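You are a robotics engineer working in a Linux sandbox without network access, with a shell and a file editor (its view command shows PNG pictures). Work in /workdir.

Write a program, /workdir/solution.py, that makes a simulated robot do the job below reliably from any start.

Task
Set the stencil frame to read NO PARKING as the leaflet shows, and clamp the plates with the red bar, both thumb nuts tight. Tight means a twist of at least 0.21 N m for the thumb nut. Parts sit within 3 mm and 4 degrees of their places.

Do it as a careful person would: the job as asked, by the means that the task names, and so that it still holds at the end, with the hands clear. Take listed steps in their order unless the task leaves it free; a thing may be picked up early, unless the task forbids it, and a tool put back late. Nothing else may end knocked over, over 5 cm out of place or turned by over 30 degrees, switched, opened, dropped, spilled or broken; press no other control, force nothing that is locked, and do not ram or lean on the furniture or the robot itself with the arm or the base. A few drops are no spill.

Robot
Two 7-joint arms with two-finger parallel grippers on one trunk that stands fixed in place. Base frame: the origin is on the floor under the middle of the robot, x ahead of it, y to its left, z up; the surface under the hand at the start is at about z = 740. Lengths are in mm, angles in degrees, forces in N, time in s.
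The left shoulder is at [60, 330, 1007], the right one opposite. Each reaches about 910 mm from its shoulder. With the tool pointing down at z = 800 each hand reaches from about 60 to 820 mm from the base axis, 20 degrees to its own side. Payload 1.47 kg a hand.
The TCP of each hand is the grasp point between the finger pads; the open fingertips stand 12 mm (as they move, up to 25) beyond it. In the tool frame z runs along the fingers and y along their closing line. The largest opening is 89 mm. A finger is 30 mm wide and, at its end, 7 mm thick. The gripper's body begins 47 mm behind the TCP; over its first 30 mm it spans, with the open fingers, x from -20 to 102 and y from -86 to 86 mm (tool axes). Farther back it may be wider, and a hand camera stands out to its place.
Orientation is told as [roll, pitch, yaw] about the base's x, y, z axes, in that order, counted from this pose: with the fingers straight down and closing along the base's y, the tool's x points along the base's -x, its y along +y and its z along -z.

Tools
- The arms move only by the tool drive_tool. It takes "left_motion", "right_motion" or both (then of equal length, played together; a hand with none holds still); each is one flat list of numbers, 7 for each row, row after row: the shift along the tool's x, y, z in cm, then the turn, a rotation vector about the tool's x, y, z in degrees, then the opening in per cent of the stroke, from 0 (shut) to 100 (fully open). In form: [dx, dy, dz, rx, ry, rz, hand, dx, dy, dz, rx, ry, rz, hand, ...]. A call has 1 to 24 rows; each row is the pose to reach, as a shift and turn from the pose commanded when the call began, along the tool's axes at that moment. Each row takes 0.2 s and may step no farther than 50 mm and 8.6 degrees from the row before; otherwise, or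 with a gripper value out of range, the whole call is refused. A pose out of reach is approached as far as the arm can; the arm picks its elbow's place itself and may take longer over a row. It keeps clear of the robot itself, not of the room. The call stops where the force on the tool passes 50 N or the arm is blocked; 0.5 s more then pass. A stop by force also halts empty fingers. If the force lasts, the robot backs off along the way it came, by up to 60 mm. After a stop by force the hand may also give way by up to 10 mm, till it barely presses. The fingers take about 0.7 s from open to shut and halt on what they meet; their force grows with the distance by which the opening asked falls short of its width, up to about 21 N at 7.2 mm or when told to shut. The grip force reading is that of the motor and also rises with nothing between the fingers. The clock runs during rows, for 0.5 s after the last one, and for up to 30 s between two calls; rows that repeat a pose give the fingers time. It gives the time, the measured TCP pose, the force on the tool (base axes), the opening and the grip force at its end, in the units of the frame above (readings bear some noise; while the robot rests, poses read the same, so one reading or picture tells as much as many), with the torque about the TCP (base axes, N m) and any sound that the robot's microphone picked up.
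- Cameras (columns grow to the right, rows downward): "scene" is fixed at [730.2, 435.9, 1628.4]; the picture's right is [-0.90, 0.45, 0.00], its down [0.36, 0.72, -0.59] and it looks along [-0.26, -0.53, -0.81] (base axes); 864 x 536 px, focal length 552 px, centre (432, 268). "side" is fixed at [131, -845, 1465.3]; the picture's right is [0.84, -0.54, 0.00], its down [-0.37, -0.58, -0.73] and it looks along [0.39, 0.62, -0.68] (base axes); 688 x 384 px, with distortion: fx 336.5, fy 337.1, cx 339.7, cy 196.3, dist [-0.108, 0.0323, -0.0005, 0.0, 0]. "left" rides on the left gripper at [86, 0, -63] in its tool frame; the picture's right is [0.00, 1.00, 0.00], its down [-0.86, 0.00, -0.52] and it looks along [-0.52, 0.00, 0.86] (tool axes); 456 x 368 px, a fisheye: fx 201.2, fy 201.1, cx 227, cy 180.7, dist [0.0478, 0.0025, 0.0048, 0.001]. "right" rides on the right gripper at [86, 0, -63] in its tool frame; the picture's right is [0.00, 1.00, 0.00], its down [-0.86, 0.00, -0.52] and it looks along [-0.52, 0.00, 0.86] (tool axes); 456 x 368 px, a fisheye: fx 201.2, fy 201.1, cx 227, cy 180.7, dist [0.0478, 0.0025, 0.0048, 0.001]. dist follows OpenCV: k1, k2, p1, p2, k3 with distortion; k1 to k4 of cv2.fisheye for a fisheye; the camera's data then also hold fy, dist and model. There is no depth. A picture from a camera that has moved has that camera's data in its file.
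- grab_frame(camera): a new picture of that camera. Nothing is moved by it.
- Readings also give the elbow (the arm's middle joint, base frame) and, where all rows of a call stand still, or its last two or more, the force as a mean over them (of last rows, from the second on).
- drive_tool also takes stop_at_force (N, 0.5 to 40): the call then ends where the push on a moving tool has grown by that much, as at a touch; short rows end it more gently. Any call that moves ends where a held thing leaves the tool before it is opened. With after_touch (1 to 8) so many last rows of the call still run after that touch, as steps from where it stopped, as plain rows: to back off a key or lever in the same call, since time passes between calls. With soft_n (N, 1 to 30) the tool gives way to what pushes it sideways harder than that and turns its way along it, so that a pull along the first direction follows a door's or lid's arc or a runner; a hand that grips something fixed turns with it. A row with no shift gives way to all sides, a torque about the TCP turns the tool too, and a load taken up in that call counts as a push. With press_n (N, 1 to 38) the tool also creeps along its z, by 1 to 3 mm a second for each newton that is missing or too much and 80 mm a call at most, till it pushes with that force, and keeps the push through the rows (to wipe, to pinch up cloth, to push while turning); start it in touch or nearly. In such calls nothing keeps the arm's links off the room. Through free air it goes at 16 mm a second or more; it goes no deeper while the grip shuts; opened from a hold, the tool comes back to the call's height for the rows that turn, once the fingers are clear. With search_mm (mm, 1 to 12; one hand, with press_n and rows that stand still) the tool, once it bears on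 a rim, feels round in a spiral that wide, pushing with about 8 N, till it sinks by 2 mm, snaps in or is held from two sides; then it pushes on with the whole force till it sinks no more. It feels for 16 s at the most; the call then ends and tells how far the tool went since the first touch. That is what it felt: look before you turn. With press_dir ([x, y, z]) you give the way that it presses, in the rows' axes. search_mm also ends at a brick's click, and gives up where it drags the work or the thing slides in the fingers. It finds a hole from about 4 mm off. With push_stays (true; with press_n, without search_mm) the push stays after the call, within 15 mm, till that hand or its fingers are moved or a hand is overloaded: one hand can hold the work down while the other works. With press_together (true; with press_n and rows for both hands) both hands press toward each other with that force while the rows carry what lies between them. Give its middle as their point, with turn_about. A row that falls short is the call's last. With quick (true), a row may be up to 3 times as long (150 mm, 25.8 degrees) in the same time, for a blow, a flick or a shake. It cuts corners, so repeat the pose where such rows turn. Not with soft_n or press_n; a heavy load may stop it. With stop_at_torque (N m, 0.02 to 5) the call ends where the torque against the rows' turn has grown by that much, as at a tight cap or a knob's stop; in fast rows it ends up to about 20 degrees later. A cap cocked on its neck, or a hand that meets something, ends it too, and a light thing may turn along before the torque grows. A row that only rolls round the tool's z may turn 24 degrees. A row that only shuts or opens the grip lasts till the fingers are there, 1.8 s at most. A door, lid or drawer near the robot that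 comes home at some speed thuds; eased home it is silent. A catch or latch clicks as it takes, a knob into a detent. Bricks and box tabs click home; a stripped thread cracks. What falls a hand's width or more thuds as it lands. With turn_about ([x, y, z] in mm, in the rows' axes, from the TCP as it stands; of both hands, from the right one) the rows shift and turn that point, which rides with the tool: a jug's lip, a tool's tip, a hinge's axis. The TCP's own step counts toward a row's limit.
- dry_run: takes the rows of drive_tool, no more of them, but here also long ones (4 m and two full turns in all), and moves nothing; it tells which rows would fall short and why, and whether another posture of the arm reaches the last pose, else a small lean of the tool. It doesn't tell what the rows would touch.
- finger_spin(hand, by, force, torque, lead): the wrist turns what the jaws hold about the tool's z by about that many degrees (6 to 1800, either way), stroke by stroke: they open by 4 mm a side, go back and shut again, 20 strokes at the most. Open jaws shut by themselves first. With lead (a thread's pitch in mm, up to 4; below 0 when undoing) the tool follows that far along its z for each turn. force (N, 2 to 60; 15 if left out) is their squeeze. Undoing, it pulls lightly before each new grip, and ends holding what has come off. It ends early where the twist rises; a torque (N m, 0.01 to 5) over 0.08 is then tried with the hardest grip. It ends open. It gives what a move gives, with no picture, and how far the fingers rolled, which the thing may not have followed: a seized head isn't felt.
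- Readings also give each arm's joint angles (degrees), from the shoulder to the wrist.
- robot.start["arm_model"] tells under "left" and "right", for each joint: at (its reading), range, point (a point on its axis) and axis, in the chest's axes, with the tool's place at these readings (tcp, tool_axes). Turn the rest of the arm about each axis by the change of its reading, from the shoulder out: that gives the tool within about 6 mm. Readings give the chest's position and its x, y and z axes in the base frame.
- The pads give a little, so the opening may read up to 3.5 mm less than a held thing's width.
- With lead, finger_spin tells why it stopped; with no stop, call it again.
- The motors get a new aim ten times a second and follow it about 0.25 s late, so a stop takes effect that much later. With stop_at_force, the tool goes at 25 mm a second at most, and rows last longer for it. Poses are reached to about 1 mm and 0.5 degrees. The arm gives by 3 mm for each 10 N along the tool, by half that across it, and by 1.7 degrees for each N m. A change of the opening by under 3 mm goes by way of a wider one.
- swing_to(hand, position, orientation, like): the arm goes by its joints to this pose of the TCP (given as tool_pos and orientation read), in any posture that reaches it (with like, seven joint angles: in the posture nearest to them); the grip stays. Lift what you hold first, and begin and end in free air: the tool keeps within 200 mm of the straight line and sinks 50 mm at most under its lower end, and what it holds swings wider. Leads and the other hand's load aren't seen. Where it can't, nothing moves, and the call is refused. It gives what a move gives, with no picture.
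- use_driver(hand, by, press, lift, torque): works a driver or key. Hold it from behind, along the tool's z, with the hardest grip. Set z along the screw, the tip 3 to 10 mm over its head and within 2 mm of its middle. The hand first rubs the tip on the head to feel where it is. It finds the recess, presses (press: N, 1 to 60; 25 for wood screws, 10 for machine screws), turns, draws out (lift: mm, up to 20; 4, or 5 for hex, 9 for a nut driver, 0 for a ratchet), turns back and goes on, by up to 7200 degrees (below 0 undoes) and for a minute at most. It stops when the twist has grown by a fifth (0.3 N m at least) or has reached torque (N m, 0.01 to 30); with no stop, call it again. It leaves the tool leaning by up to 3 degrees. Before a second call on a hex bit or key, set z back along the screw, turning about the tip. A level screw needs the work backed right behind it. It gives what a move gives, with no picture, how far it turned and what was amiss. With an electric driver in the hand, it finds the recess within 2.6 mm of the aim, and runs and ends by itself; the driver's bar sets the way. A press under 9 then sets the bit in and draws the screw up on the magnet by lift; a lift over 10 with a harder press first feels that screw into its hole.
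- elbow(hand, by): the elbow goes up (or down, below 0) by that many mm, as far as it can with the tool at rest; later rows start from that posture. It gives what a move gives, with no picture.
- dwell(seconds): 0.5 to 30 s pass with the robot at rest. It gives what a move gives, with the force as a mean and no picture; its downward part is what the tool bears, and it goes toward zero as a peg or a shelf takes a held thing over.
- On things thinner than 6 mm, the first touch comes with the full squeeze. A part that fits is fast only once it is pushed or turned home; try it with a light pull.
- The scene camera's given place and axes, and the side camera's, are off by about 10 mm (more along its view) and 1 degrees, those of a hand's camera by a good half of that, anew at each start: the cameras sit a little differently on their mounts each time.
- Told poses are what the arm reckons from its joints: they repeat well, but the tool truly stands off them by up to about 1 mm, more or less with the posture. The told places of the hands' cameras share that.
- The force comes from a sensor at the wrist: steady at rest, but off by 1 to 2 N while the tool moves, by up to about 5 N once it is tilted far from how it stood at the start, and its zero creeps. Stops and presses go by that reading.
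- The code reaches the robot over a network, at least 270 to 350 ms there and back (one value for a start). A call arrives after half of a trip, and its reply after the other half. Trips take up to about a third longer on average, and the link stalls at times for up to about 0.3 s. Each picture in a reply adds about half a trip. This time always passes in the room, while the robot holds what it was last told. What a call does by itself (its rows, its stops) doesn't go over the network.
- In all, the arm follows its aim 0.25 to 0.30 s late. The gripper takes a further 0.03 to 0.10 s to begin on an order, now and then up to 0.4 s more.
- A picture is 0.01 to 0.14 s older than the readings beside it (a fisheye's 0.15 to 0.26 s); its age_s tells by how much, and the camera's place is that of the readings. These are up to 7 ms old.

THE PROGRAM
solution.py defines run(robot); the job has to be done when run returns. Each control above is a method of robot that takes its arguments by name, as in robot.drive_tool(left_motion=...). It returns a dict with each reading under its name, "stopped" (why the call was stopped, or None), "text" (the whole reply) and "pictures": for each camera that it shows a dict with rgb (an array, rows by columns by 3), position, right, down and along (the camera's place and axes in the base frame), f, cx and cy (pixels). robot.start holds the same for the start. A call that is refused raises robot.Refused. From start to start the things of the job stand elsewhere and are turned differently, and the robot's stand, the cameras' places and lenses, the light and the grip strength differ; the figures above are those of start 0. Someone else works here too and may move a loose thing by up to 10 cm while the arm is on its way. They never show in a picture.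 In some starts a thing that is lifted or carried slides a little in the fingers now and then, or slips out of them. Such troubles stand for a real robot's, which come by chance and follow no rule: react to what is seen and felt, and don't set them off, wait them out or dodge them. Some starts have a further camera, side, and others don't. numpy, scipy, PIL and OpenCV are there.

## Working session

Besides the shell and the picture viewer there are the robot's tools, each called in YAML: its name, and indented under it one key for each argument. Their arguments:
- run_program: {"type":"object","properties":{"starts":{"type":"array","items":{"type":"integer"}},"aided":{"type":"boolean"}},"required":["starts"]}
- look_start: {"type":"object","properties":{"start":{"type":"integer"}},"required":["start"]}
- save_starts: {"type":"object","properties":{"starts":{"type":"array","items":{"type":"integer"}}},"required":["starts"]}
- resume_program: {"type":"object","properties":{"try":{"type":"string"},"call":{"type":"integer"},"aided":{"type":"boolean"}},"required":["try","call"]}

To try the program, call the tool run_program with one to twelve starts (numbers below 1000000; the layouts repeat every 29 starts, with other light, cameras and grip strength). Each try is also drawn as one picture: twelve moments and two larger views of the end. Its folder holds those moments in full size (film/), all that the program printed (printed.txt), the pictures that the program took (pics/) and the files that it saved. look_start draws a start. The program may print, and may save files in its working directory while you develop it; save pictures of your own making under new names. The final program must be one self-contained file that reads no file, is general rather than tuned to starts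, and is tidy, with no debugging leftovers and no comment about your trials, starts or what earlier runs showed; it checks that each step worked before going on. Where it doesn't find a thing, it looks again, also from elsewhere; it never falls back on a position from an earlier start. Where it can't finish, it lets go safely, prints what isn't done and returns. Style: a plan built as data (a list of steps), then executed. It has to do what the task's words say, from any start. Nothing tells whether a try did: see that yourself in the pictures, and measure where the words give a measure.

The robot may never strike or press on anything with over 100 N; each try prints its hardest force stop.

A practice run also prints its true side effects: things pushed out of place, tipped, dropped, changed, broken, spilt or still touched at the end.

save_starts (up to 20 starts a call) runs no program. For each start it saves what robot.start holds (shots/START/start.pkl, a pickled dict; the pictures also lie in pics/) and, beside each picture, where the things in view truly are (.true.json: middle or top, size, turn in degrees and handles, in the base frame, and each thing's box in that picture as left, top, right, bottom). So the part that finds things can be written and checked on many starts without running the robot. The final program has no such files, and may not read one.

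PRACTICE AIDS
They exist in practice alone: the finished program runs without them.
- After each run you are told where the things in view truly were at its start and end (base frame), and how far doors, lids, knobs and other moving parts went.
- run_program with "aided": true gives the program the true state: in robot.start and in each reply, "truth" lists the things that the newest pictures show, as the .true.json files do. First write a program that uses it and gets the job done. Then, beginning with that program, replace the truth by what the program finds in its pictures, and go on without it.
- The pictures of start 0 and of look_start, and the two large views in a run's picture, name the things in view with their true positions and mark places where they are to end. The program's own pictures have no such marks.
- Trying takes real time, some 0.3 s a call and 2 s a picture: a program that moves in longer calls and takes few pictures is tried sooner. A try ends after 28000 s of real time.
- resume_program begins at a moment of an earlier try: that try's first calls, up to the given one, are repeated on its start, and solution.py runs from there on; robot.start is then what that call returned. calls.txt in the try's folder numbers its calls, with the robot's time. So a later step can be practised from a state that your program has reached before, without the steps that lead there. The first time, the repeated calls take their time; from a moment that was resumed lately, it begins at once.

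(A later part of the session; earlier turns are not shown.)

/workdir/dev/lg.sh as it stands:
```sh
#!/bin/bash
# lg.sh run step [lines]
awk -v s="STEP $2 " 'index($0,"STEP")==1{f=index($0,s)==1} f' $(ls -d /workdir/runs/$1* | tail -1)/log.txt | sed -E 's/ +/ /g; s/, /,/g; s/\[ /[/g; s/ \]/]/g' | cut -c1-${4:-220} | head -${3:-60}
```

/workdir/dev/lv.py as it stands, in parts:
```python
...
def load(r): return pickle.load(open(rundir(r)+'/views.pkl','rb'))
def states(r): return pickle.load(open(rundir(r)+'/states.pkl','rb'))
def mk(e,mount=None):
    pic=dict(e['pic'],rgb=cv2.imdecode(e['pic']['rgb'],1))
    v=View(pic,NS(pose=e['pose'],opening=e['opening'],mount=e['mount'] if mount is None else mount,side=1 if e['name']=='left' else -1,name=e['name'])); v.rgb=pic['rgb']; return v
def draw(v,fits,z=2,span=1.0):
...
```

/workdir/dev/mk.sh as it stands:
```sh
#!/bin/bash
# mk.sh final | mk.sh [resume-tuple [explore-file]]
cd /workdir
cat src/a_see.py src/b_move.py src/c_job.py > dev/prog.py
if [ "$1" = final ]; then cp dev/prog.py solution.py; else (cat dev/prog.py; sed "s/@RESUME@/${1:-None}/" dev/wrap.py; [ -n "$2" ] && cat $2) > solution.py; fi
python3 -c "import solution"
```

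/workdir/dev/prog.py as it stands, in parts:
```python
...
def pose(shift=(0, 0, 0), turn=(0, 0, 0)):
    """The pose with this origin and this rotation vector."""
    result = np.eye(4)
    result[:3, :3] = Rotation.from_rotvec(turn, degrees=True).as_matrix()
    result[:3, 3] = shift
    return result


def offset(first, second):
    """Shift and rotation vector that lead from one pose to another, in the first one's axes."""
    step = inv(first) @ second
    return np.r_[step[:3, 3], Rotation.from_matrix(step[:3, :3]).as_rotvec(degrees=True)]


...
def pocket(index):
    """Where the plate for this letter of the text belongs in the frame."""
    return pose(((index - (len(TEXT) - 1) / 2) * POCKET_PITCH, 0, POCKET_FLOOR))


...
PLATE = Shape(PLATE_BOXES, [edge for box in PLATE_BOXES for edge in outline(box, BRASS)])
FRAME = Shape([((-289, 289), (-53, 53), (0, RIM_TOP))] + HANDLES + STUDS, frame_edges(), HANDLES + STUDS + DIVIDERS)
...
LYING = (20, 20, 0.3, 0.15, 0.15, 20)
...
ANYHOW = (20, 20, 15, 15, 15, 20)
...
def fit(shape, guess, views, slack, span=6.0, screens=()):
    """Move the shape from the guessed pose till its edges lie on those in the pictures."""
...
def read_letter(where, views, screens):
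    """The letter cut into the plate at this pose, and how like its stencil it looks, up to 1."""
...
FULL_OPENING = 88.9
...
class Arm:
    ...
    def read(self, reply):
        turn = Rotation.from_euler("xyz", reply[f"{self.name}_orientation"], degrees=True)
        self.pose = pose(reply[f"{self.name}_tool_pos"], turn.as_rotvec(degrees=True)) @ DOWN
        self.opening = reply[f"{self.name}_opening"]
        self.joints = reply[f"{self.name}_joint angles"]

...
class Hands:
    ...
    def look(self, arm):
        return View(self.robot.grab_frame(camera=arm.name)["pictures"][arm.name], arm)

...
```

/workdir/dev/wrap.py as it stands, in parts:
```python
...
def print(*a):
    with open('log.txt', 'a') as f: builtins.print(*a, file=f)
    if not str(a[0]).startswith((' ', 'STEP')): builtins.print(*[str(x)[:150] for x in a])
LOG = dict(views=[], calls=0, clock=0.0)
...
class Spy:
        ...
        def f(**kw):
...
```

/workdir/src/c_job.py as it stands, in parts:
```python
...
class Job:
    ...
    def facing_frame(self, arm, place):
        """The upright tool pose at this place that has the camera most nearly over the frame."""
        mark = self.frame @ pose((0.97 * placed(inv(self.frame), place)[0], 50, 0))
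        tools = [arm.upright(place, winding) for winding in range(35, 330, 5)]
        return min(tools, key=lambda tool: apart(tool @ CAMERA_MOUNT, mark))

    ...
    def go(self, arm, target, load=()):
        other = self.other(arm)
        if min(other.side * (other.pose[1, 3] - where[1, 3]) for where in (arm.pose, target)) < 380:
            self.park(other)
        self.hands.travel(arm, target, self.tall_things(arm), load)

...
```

```bash
cd /workdir && dev/lg.sh 011_start5 5 70 230 | grep -v -e miss -e ' fit ' | sed -n 4,14p; grep -h "^  c.* l " runs/011_start5/log.txt | sed -E 's/ +/ /g' | awk '{print $1, $NF, $0}' | sed -E 's/^(c[0-9]+) .* q/\1 q/' | head -32 | tr '\n' ' '; cat > dev/m5.py <<'EOF'
from lv import *
L=load('011_start17'); e=L[16]; v=mk(e); f=e['fits'][0]
print(read_letter(f[2],[v],f[6]))
a=draw(v,[(PLATE,f[2],f[6])],2)
L=load('011_start14'); I=[i for i,e in enumerate(L) if e['who']=='check_text']; print(I)
e=L[I[1]]; v=mk(e)
cv2.imwrite('/workdir/v/a.png',np.hstack([a,draw(v,[],2)]))
EOF
python3 dev/m5.py; dev/lg.sh 011_start14 12 200 130 | grep -v -e miss | cut -c1-110 | head -36
```

```text
 c69 t154.4 drive pick>take>lower l [551.3,299.0,773.8] [-0.2,0.2,-144.8] F[0.5,0.2,-0.2] T[-0.04,0.1,0.01] o22.0/0.0 q[52 34 -50 121 39 42 12] 
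 c70 t155.8 drive pick>take>set_grip l [551.3,298.5,773.9] [0.0,0.1,-144.7] F[0.1,0.1,-0.2] T[-0.05,0.07,0.0] o2.9/25.2 q[52 34 -50 121 39 42 12] 
 c71 t157.3 drive lift>move>follow l [551.4,298.2,819.5] [0.0,0.2,-144.7] F[0.4,0.4,-0.8] T[-0.06,0.09,0.0] o2.9/25.3 q[57 28 -56 121 32 47 17] 
 c72 t159.3 drive carry>go>travel l [439.1,305.4,909.6] [-0.2,0.1,-144.7] F[0.7,0.4,-0.9] T[-0.06,0.15,0.01] o2.9/25.1 q[119 27 -119 139 28 58 17] 
set plate 4,'P': swing_to was refused: it found no way there; nothing moved
 c74 t160.6 drive lift>move>follow l [439.2,305.4,912.3] [-0.2,0.2,-144.8] F[0.3,0.5,-0.8] T[-0.06,0.09,0.01] o2.9/24.7 q[119 28 -119 139 28 59 16] 
 c75 t161.9 drive bring_back>go>travel l [439.1,305.4,912.2] [-0.2,0.2,-144.8] F[0.4,0.3,-0.8] T[-0.03,0.09,0.01] o2.9/25.5 q[119 28 -119 139 28 59 16] 
 c76 t166.0 swing go>travel>swing l [438.8,305.2,912.6] [-0.4,0.2,-145.0] F[0.4,0.2,-0.9] T[-0.03,0.1,0.0] o3.3/25.0 q[4 -13 0 140 0 53 39] 
 c77 t167.8 drive go>travel>follow l [551.9,298.4,818.6] [0.1,0.3,-144.6] F[0.4,0.4,-0.5] T[-0.04,0.08,0.0] o3.3/25.0 q[4 16 0 123 0 40 39] 
 c78 t172.8 drive recover>lower l [551.9,298.4,780.8] [0.2,0.3,-144.6] F[0.3,0.5,0.3] T[-0.09,0.09,0.0] o2.9/25.4 q[4 21 0 124 0 35 39] STOP stopped in row 21 (left hand): touch
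 c79 t174.3 drive recover>set_grip l [551.9,298.4,780.8] [0.2,0.3,-144.6] F[0.1,0.3,-0.1] T[-0.05,0.04,0.02] o16.7/0.0 q[4 21 0 124 0 35 39] 
c1 q[ 14 -20 -9 132 -3 69 -142]  c6 q[ 2 19 24 89 -8 74 -140]  c8 q[ 37 40 2 66 -1 74 -99]  c10 q[ 26 20 -1 106 0 54 0]  c12 q[ 17 12 -7 108 2 60 88]  c14 q[ 4 -22 -20 147 -9 54 -53]  c23 q[ 18 42 -3 82 2 56 -93]  c25 q[ 17 46 -3 83 2 51 -93]  c26 q[ 18 46 -3 83 2 51 -93]  c27 q[ 18 42 -4 82 3 57 -93]  c28 q[ 54 42 -35 89 28 57 76]  c29 q[ 58 44 -39 89 31 58 101]  c31 q[ 58 41 -41 95 29 56 98]  c32 q[ 57 44 -40 95 32 54 96]  c33 q[ 57 45 -40 95 33 53 96] STOP stopped in row 8 (left hand): touch c34 q[ 57 45 -40 95 33 53 96]  c35 q[ 58 41 -42 94 30 57 98]  c37 q[ 80 -21 -52 140 -21 56 133]  c38 q[ 24 -13 1 140 -1 53 116]  c39 q[ 25 -26 -40 146 -20 56 -44]  c54 q[ 32 56 -21 62 33 56 -57]  c56 q[ 32 60 -21 63 36 52 -60]  c57 q[ 32 60 -21 63 36 52 -60]  c58 q[ 33 56 -22 63 34 56 -58]  c59 q[ 42 37 -17 92 32 48 -81]  c61 q[ 42 38 -16 92 32 48 -81]  c62 q[ 41 41 -15 92 34 45 -83]  c63 q[ 40 42 -14 92 34 44 -83] STOP stopped in row 8 (left hand): touch c64 q[ 40 42 -14 92 34 44 -83]  c65 q[ 41 38 -16 92 31 48 -80]  c67 q[ 57 29 -57 121 33 47 16]  c69 q[ 52 34 -50 121 39 42 12]  (' ', np.float64(0.5606132242085486))
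[50, 51, 58, 59, 63, 64]
STEP 12 check the text after call 197 t=418.9 real=855
 c198 t422.4 drive park>travel>follow r [389.8,-530.8,910.1] [0.0,0.2,-151.4] F[0.4,-0.7,-0.5] T[0.1,0.05,-0.0
 c199 t423.7 drive check_text>go>travel l [410.5,476.6,909.6] [0.1,0.0,142.9] F[0.0,-0.1,0.8] T[0.03,-0.02,0.0
 c200 t425.7 swing go>travel>swing l [410.1,476.7,909.6] [-0.2,0.1,142.9] F[0.2,0.0,0.1] T[-0.01,0.01,0.01] o8
 c201 t429.0 drive go>travel>follow l [424.3,59.2,854.5] [-0.3,-0.1,-176.4] F[0.0,0.0,0.0] T[0.0,-0.01,0.01] o
 c202 view 50 left check_text
 fit FRAME 0.95 d[-0.99 0.38 -0.29 -0.01 0.02 0.01] at[503.05 -61.79 739.71 -0.01 0.02 -86.16]
 fit PLATE 0.94 d[-0.08 0.23 -0.06 0.02 0. -0.22] at[487.9 167.29 744.23 0.02 0. -86.37]
 fit PLATE 0.99 d[0.8 0.14 -0.08 0.03 0. -0.12] at[491.28 115.52 744.19 0.03 0. -86.28]
 fit PLATE 1.00 d[1.25 0.28 -0.14 0.01 -0. -0.2] at[494.88 64.2 744.11 0.01 -0. -86.36]
 fit PLATE 0.92 d[1.07 0.4 -0.13 0.04 0. -0.08] at[498.4 13.5 744.1 0.04 0. -86.24]
 fit PLATE 0.94 d[1.43 -0.83 0.12 -0.02 0.01 0.2] at[500.61 -37.83 744.33 -0.02 0.01 -85.96]
 c203 t432.9 drive park>travel>follow l [389.8,468.8,909.8] [0.2,0.3,142.6] F[-0.1,0.1,0.2] T[0.0,-0.01,0.0] o
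 c204 t435.9 drive go>travel>follow r [441.0,-194.0,854.0] [0.1,-0.1,-175.5] F[0.6,-0.4,0.4] T[0.05,0.08,0.0] 
 c205 view 51 right check_text
 fit FRAME 1.00 d[0.54 -0.43 -0.01 -0.01 0.02 0.05] at[502.34 -63.37 739.99 -0.01 0.02 -86.12]
 fit PLATE 0.78 d[-0.98 -0.16 0.06 -0.02 0. -0.77] at[503.85 -87.84 744.55 -0.02 0. -86.89]
 fit PLATE 0.91 d[0.36 -0.27 4.19 3.02 -1.87 -0.73] at[503.82 -89.19 748.67 3.02 -1.83 -86.9]
 fit PLATE 0.89 d[0.36 -0.28 4.13 2.96 -1.94 -0.71] at[503.82 -89.19 748.62 2.96 -1.89 -86.88]
 fit PLATE 0.91 d[1.35 -0.1 4.08 3. -1.89 0.05] at[503.82 -89.19 748.63 2.98 -1.89 -86.89]
 fit PLATE 0.89 d[1.33 -0.14 3.32 2.21 -1.62 -0.16] at[503.78 -89.18 747.87 2.2 -1.61 -87.08]
 fit PLATE 0.93 d[-1.27 0.41 -0.11 0.03 0.01 -0.23] at[507.84 -138.4 744.36 0.03 0.01 -86.35]
 fit PLATE 0.82 d[-0.98 -0.39 0.15 -0.03 -0. -0.25] at[510.52 -189.63 744.6 -0.03 -0. -86.37]
 fit PLATE 1.00 d[-1.27 -0.38 3.58 3.11 -0.03 0.14] at[510.51 -189.34 748.03 3.09 -0.01 -85.98]
 fit PLATE 1.00 d[-1.26 -0.37 3.49 3.02 -0.11 0.16] at[510.51 -189.35 747.94 3. -0.09 -85.96]
 fit PLATE 1.00 d[-0.28 0.01 3.33 3.03 -0.05 0.41] at[510.51 -189.34 747.93 3.01 -0.06 -85.96]
 fit PLATE 1.00 d[-0.28 0.01 3.33 3. -0.01 0.42] at[510.51 -189.35 747.93 2.98 -0.02 -85.95]
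 fit PLATE 0.90 d[-0.37 -0.46 0.07 0. -0.01 -0.13] at[513.94 -241.12 744.5 0. -0.01 -86.25]
 fit PLATE 0.92 d[0.18 -0.51 -0.31 -0.9 -1.04 -0.52] at[513.92 -241.68 744.11 -0.91 -1.02 -86.64]
 fit PLATE 0.91 d[0.19 -0.51 -0.28 -0.77 -0.74 -0.58] at[513.92 -241.68 744.15 -0.78 -0.72 -86.69]
 fit PLATE 0.91 d[0.51 -0.03 -0.34 -0.86 -1.08 -0.35] at[513.93 -241.63 744.16 -0.85 -1.1 -86.6]
 fit PLATE 0.90 d[-0.05 -0.05 0.36 -0.11 -2. -0.05] at[513.88 -241.08 744.85 -0.1 -2.02 -86.3]
 fit PLATE 0.91 d[-0.43 0.26 0.03 0.02 -0.01 0.28] at[518.1 -291.89 744.44 0.02 -0.01 -85.84]
 c206 t440.4 drive go>travel>follow r [548.0,-85.5,821.8] [-0.4,-0.1,-86.1] F[0.2,-0.3,0.1] T[0.04,0.03,0.0] o
 c207 view 52 right pick
 fit PLATE 1.00 d[1.16 0.58 0.15 -0.05 0.01 -1.44] at[504.63 -89.69 744.81 -0.05 0. -87.39]
```

View /workdir/v/a.png

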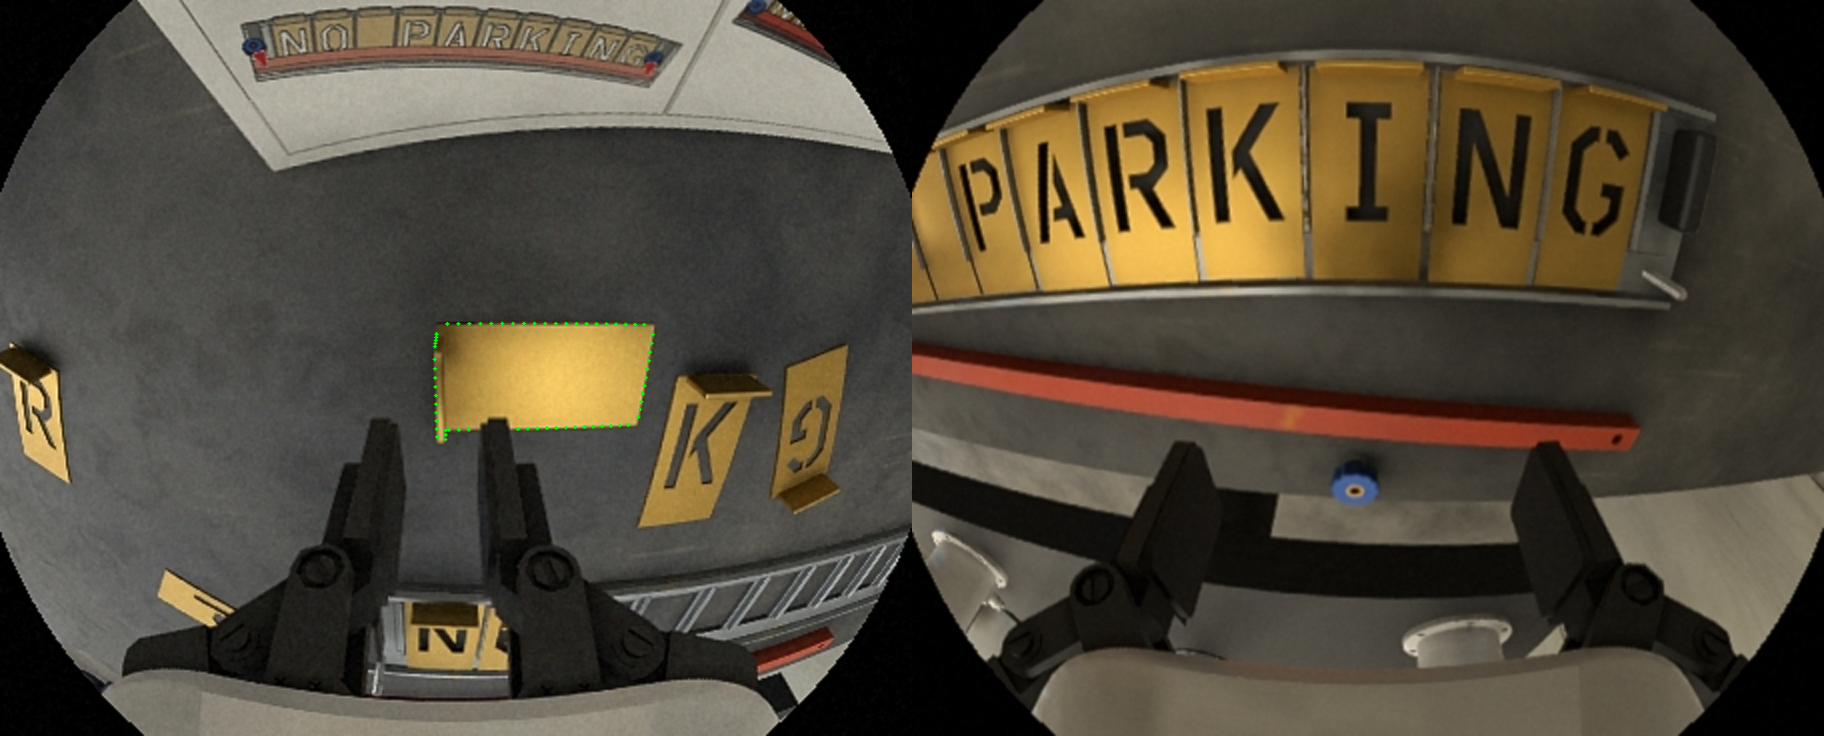

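```bash
cd /workdir && dev/lg.sh 011_start14 7 200 200 | grep -v -e miss | tail -19;  cat > dev/st.py <<'EOF'
import sys,re,glob
import numpy as np
num=lambda s: np.array([float(x) for x in re.findall(r'-?\d+\.?\d*',s)])
for d in sorted(glob.glob(f'/workdir/runs/{sys.argv[1]}*')):
    L=open(d+'/log.txt').read().split('\n'); out=[]; cur=[]
    for i,l in enumerate(L):
        if 'set_plate>lower' in l:
            o=num(l.split('] [')[1].split(']')[0]); lean=np.hypot(*o[:2]); cur.append(f"{num(L[i+1])[2]-3:.1f}")
        if l.endswith(' set_plate'):
            out.append('/'.join(cur)+(f'L{lean:.0f}' if lean>3 else '')); cur=[]
    print(d.split('_')[-1],*out)
EOF
python3 dev/st.py 011
```

```text
 c106 t222.0 drive pick>take>set_grip l [699.4,247.1,773.1] [0.0,-0.2,-174.3] F[-0.2,0.3,0.0] T[-0.04,0.0,0.01] o2.6/25.0 q[22 49 -20 80 18 54 3] 
 c107 t223.5 drive lift>move>follow l [698.6,247.2,817.7] [0.0,-0.2,-174.3] F[0.4,-0.4,-0.6] T[0.04,0.04,0.0] o2.6/25.5 q[22 45 -20 79 17 59 4] 
 c108 t227.2 drive go>travel>follow l [550.5,-131.2,820.7] [0.2,-0.1,-86.2] F[0.2,0.0,-0.4] T[-0.01,0.0,0.0] o2.6/24.9 q[62 54 -32 67 28 66 124] 
 c109 view 28 left carry
 fit PLATE 1.00 d[-0.22 -0.34 -0.27 0.28 -0.33 -0.05] at[506.97 -133.43 787.67 0.48 -0.26 -86.]
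 fit PLATE 1.00 d[-0.2 -0.35 -0.28 0.28 -0.34 -0.05] at[506.96 -133.45 787.66 0.47 -0.27 -86.]
 fit PLATE 1.00 d[-0.21 -0.35 -0.28 0.28 -0.34 -0.05] at[506.96 -133.44 787.66 0.48 -0.26 -86.01]
 fit FRAME 0.96 d[0.3 0.07 0.03 -0.02 0.03 -0.23] at[502.83 -63.09 740.03 -0.02 0.03 -86.4]
 c110 t229.2 drive set_plate>move>follow l [548.0,-87.2,814.0] [-0.2,0.2,-86.3] F[0.4,0.2,-1.0] T[-0.01,0.02,0.0] o2.6/24.7 q[63 48 -33 79 27 61 120] 
 c111 t230.7 drive set_plate>move>follow l [548.7,-87.2,786.2] [-0.2,0.3,-86.7] F[0.4,0.1,-0.2] T[-0.01,0.04,0.0] o2.6/25.0 q[62 50 -31 80 28 58 119] 
 c112 t233.1 drive set_plate>lower l [548.0,-86.9,778.0] [-0.2,0.2,-86.7] F[0.0,0.1,0.6] T[-0.02,-0.01,0.01] o2.6/25.0 q[62 51 -31 80 28 57 118] STOP stopped in row 8 (left hand): touch
 c113 t234.6 drive set_plate>let_go>set_grip l [548.1,-86.9,778.1] [-0.2,0.2,-86.7] F[0.3,0.2,0.5] T[-0.03,0.04,0.01] o13.9/0.0 q[62 51 -31 80 28 57 118] 
 c114 t236.0 drive lift>move>follow l [547.4,-87.2,823.4] [-0.2,0.2,-86.7] F[0.4,-0.2,0.3] T[0.04,0.06,0.0] o13.9/0.1 q[63 47 -32 79 26 62 120] 
 c115 view 29 left set_plate
 fit PLATE 0.88 d[-0. -0.46 0.14 -0.03 -0. 0.46] at[503.97 -88.57 744.66 -0.03 -0. -85.94]
 fit PLATE 0.90 d[-0.52 0.29 2.15 0.47 2.23 -0.78] at[504.69 -88.01 746.67 0.43 2.26 -87.18]
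 fit PLATE 0.90 d[-0.49 0.29 2.11 0.42 2.18 -0.81] at[504.68 -88.04 746.63 0.38 2.21 -87.2]
 fit PLATE 0.90 d[-0.48 0.76 1.98 0.46 2.21 -1.25] at[504.69 -88.03 746.64 0.41 2.21 -87.19]
 fit PLATE 0.90 d[-0.52 0.76 2.02 0.5 2.26 -1.24] at[504.69 -88. 746.68 0.45 2.26 -87.17]
start10 0.8 1.0L5 1.6 0.6 2.0L20 0.8L5 -0.3L20 -0.3 -0.4 0.3
start14 1.1 0.5 1.3L16 1.3 0.1 1.0 1.5 7.0/1.9L26 0.2 0.2 0.4 0.0 0.3
start17 0.5L25 0.5
start2 1.2 0.3L15 1.9 1.2 0.4 0.6 0.4 -0.1 1.4 1.1
start21 0.7L10 0.5 1.7 1.5 1.3 1.1 0.9L23 0.5 1.3L5 0.8
start24 -0.2 -0.0 0.4 0.1 -0.3 0.9 0.6 0.4 0.7 4.7/0.8
start28 1.0 -0.2 0.3L6 0.9 2.5L9 0.7 0.7L5 0.4 0.1 0.4 -0.7
start5 0.6 0.3L9 0.5L16 2.0 5.7/5.6/5.3/5.3 1.2L10
```

```bash
cd /workdir && cat > dev/m5.py <<'EOF'
from lv import *
ims=[]
for r,k in (('011_start14',5),('011_start14',7),('011_start5',2),('011_start5',4),('011_start28',4),('011_start14',6)):
    L=load(r); e=[e for e in L if e['who']=='set_plate'][k]; v=mk(e); f=e['fits'][0]
    print(r,k,*['%.2f %s'%(g[3],offset(f[1],g[2])) for g in e['fits'][:2]])
    ims.append(draw(v,[(PLATE,f[2],f[6])],3)[330:780,420:970])
cv2.imwrite('/workdir/v/a.png',np.vstack([np.hstack(ims[:3]),np.hstack(ims[3:])]))
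EOF
python3 dev/m5.py;  dev/lg.sh 011_start5 6 200 190 | grep -v -e miss | tail -21 | head -12
```

```text
011_start14 5 0.88 [-0.   -0.46  0.14 -0.03 -0.    0.46] 0.90 [-0.52  0.29  2.15  0.45  2.25 -0.78]
011_start14 7 0.97 [-1.08 -0.4   0.19 -0.05  0.    0.97]
011_start5 2 0.87 [ 0.02  0.23  0.06 -0.01  0.    0.97] 0.96 [ 1.    0.39  2.53  0.49 -1.58  0.73]
011_start5 4 1.00 [ 0.26  0.01  0.14 -0.04  0.01 -0.59]
011_start28 4 0.75 [-0.4   0.2  -0.    0.01 -0.    0.  ] 0.92 [  2.5    0.21   4.06   0.18 -10.12   0.05]
011_start14 6 0.87 [-0.66 -0.15  0.12 -0.02  0.    0.45] 0.93 [ 0.83  0.16  2.48  1.63 -1.61 -0.48]
 c102 t217.7 drive pick>take>set_grip r [759.6,-386.3,772.1] [0.1,0.1,-73.8] F[-0.1,0.1,-0.6] T[-0.01,0.0,0.0] o2.9/25.7 q[-9 62 9 54 -8 65 -107] 
 c103 t219.1 drive lift>move>follow r [759.4,-386.4,817.4] [0.1,0.1,-73.8] F[0.2,-0.2,-1.9] T[0.05,0.03,-0.01] o2.9/24.7 q[-9 59 9 52 -8 69 -108] 
 c104 t221.7 drive go>travel>follow r [602.8,-162.9,822.2] [-0.1,0.1,-89.0] F[0.1,0.0,-1.1] T[0.03,0.0,0.02] o2.9/24.8 q[7 29 11 104 -7 48 -69] 
 c105 view 26 right carry
 fit PLATE 1.00 d[1.04 0.5 -1.62 0.21 -0.02 -0.23] at[559.68 -165.15 787.83 0.1 0.08 -89.05]
 fit PLATE 1.00 d[1.03 0.5 -1.61 0.21 -0.01 -0.23] at[559.69 -165.15 787.83 0.1 0.09 -89.05]
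 fit PLATE 1.00 d[1.04 0.5 -1.61 0.21 -0.02 -0.23] at[559.69 -165.15 787.83 0.1 0.08 -89.05]
 fit FRAME 0.97 d[0.54 0.65 -1.56 0.05 0.05 -0.22] at[560.29 -144.98 738.44 0.05 0.05 -89.28]
 c106 t223.5 drive set_plate>move>follow r [603.4,-117.7,814.2] [-0.1,0.1,-89.0] F[-0.4,-0.1,-1.6] T[0.02,-0.08,0.01] o2.9/25.2 q[11 32 12 99 -8 49 -64] 
 c107 t224.9 drive set_plate>move>follow r [602.5,-117.4,787.0] [-0.1,0.1,-88.9] F[-0.1,0.2,-1.4] T[-0.01,-0.03,0.01] o2.9/25.8 q[12 35 11 100 -9 46 -64] 
 c108 t227.0 drive set_plate>lower r [603.1,-117.4,782.9] [0.0,0.1,-89.0] F[-0.4,0.2,-0.5] T[-0.04,-0.06,0.0] o2.9/25.3 q[12 35 11 100 -9 45 -64] STOP stopped in row 7 (right hand): touch
 c109 t228.1 drive set_plate>move>follow r [602.8,-118.4,787.0] [-0.1,0.2,-89.0] F[-0.4,0.2,-1.2] T[0.02,-0.08,0.0] o2.9/24.7 q[11 35 11 100 -9 46 -64] 
```

View /workdir/v/a.png

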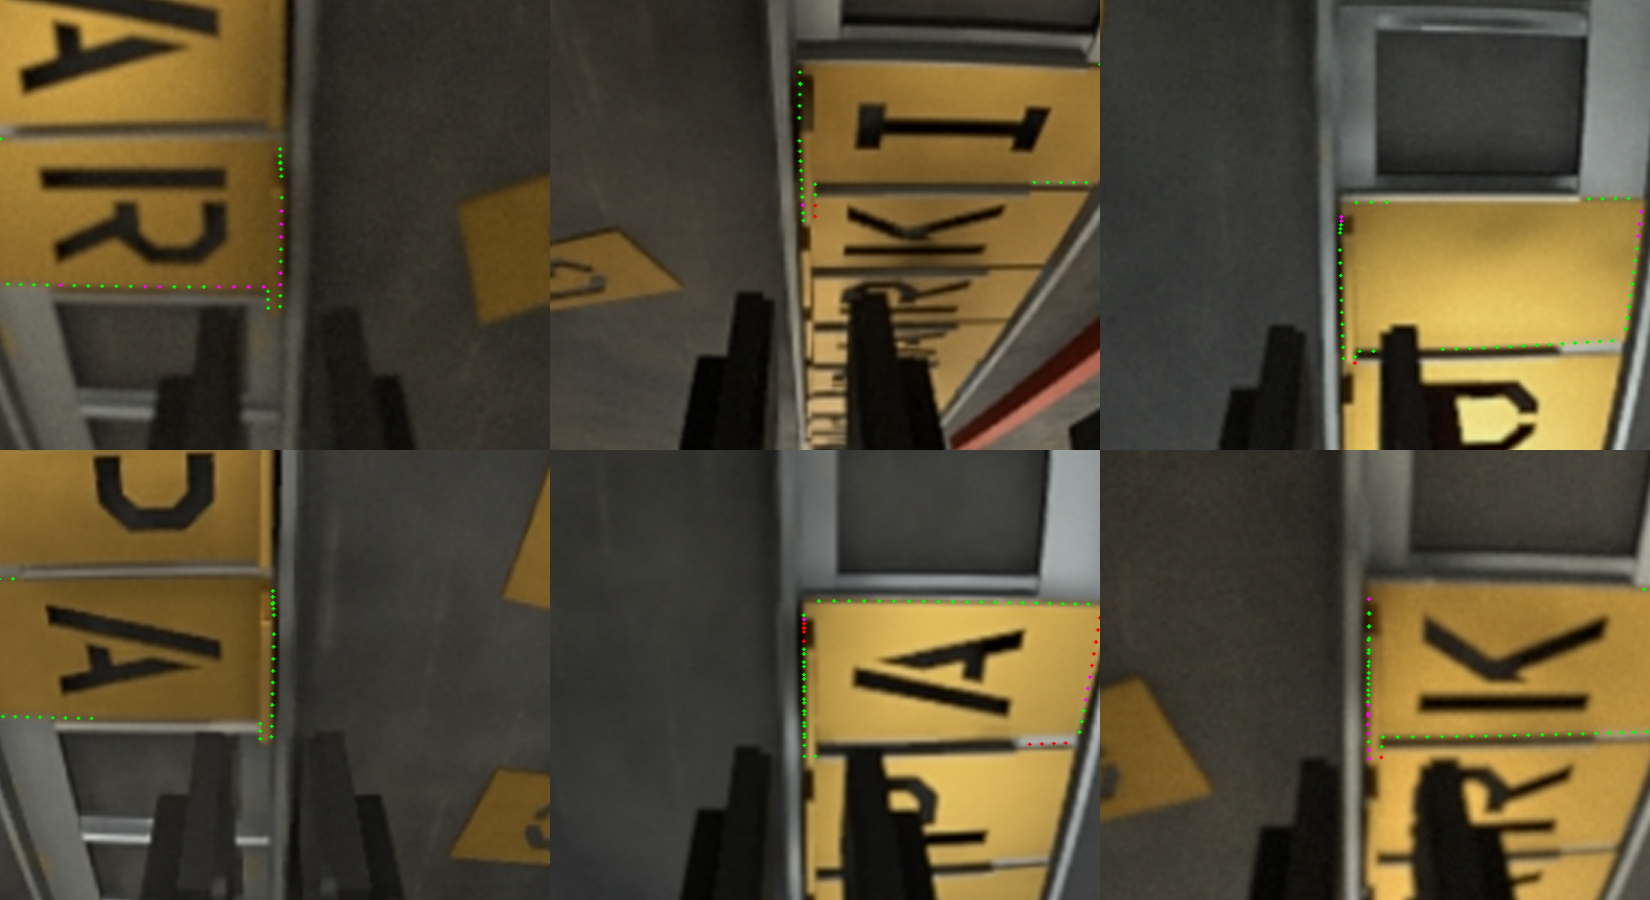

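```bash
cd /workdir && cat > dev/x2.py <<'EOF'
def explore(job):
    arm=job.arms[1]; arm.grip=FULL_OPENING
    for x,y,z in ((0,-130,100),(-50,-20,110),(50,-150,70),(0,-170,60)):
        m=job.frame@pocket(7)@pose((x,y,z))
        job.go(arm, job.facing_frame(arm,m[:3,3])); job.hands.look(arm)
    print([(t['name'][7:8],t['tilt'],t['foot_top_z']) for t in LOG['views'][1]['truth'] if 'plate' in t['name']][4:])
EOF
dev/mk.sh "('011_start14',12)" dev/x2.py
```

```text
(no output)
```

resume_program:
  try: "011_start14"
  call: 205
  aided: true

```text
start 14: the program ran to its end; ended at 445 s after 8 calls; force stops 0; side effects: none; picture: runs/012_start14/film.png
truly, at the start (base frame, mm): stencil frame middle [503.0, -63.0, 758.0], turned -86.0 degrees; letter n plate middle [704.0, 174.0, 750.0], turned -95.0 degrees; letter o plate middle [646.0, -264.0, 750.0], turned -170.0 degrees; blank plate middle [696.0, 84.0, 750.0], turned -97.0 degrees; letter p plate middle [527.0, 311.0, 750.0], turned -76.0 degrees; letter a plate middle [670.0, -399.0, 750.0], turned 164.0 degrees; letter r plate middle [695.0, 291.0, 750.0], turned -174.0 degrees; letter k plate middle [638.0, 11.0, 750.0], turned -94.0 degrees; letter i plate middle [526.0, -495.0, 750.0], turned -14.0 degrees; letter n plate middle [771.0, -333.0, 750.0], turned 75.0 degrees; letter g plate middle [650.0, -85.0, 750.0], turned -66.0 degrees; clamp bar middle [393.0, -85.0, 748.0], turned -92.0 degrees; thumb nut middle [348.0, 318.0, 749.0], turned 20.0 degrees; thumb nut middle [339.0, -196.0, 749.0], turned -31.0 degrees
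truly, at the end (base frame, mm): stencil frame middle [503.0, -63.0, 758.0], turned -86.0 degrees; letter n plate middle [489.0, 166.0, 755.0], turned -86.0 degrees; letter o plate middle [492.0, 115.0, 755.0], turned -86.0 degrees; blank plate middle [496.0, 64.0, 755.0], turned -86.0 degrees; letter p plate middle [499.0, 14.0, 755.0], turned -86.0 degrees; letter a plate middle [501.0, -38.0, 755.0], turned -86.0 degrees; letter r plate middle [505.0, -89.0, 755.0], turned -87.0 degrees; letter k plate middle [509.0, -139.0, 755.0], turned -86.0 degrees; letter i plate middle [511.0, -190.0, 755.0], turned -86.0 degrees; letter n plate middle [514.0, -242.0, 755.0], turned -86.0 degrees; letter g plate middle [518.0, -292.0, 755.0], turned -86.0 degrees; clamp bar middle [393.0, -85.0, 748.0], turned -92.0 degrees; thumb nut middle [348.0, 318.0, 749.0], turned 20.0 degrees; thumb nut middle [339.0, -196.0, 749.0], turned -31.0 degrees
[('a', 0, [745.0, 765.0]), ('r', 0, [745.0, 765.0]), ('k', 0, [745.0, 765.0]), ('i', 0, [745.0, 765.0]), ('n', 0, [745.0, 765.0]), ('g', 0, [745.0, 76
```

```bash
cd /workdir && cat > dev/m5.py <<'EOF'
from lv import *
S=states('011_start14')[12]
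V=[mk(load('011_start14')[51])]+[mk(e) for e in load('012')]
pl={k:t[2] for k,t in S['fitted'].items()}
for v in V:
    f=fit(FRAME,S['frame'],[v],(3,3,.7,.15,.15,.5),4,[(p,PLATE.boxes) for p in pl.values()]); print('%.2f'%f.support,offset(S['frame'],f.pose))
F=S['frame']
for vs in ([1],[2],[3],[4],[0,1],[2,3],[0,4]):
    print(vs,end=' ')
    for i in range(5,10):
        scr=[(F,FRAME.screens+[((-289,289),(-53,-47),(0,11)),((-289,289),(47,53),(0,11))])]+[(p,PLATE.boxes) for k,p in pl.items() if k!=i]
        g=F@pocket(i); a=fit(PLATE,g,[V[k] for k in vs],LYING,4,scr); b=fit(PLATE,a.pose,[V[k] for k in vs],ANYHOW,4,scr)
        print('| %.2f %.2f'%(a.support,b.support),*np.round(offset(g,b.pose)[2:5],1),end=' ')
    print()
ims=[draw(v,[(PLATE,F@pocket(i),[(F,FRAME.screens)]+[(p,PLATE.boxes) for k,p in pl.items() if k!=i]) for i in range(5,10)],2)[:420] for v in V[1:]]
cv2.imwrite('/workdir/v/a.png',np.vstack([np.hstack(ims[:2]),np.hstack(ims[2:])]))
EOF
python3 dev/m5.py
```

```text
1.00 [ 0.54 -0.43 -0.01 -0.01  0.02  0.05]
1.00 [ 0.42 -0.27  0.08  0.   -0.01  0.04]
1.00 [ 1.49 -0.32 -0.54  0.03  0.1   0.01]
1.00 [ 0.72 -0.58  0.    0.   -0.    0.05]
1.00 [-0.   -0.29 -0.1   0.    0.01  0.05]
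[1] | 0.89 0.82 -0.2 0.7 -0.4 | 1.00 1.00 -0.1 1.0 2.4 | 0.79 0.86 1.0 0.9 -0.3 | 1.00 1.00 1.1 3.5 -1.1 | 0.93 0.93 0.2 0.8 -0.4 
[2] | 0.91 0.87 3.4 -0.2 -4.4 | 0.82 0.97 -0.5 2.0 -0.3 | 0.88 0.92 4.1 0.1 5.1 | 0.90 0.89 4.4 1.6 3.0 | 0.83 0.74 -1.5 -4.0 0.8 
[3] | 0.00 0.00 0.0 0.0 0.0 | 1.00 1.00 0.0 0.1 0.0 | 0.00 0.00 0.0 0.0 0.0 | 0.00 0.00 0.0 0.0 0.0 | 1.00 1.00 1.5 0.6 0.5 
[4] | 0.00 0.00 0.0 0.0 0.0 | 0.00 0.00 0.0 0.0 0.0 | 0.00 0.00 0.0 0.0 0.0 | 0.00 0.00 0.0 0.0 0.0 | 0.00 0.00 0.0 0.0 0.0 
[0, 1] | 0.79 0.85 6.4 5.3 -1.8 | 0.95 0.96 0.9 2.2 1.3 | 0.81 0.98 3.7 3.5 0.5 | 0.84 0.83 4.5 2.8 2.8 | 0.94 0.99 1.2 1.5 -0.1 
[2, 3] | 0.91 0.93 0.9 0.7 -1.6 | 0.71 0.96 4.4 5.6 1.9 | 0.89 0.90 1.0 0.8 1.2 | 0.92 0.88 0.7 -0.0 -0.3 | 0.70 0.83 2.3 2.3 0.3 
[0, 4] | 0.79 0.92 2.7 1.5 -1.5 | 0.93 0.95 1.2 2.0 0.5 | 0.82 1.00 3.5 3.0 -0.0 | 0.91 0.95 -0.4 -1.1 -1.2 | 0.93 0.95 0.8 1.1 -0.1 
```

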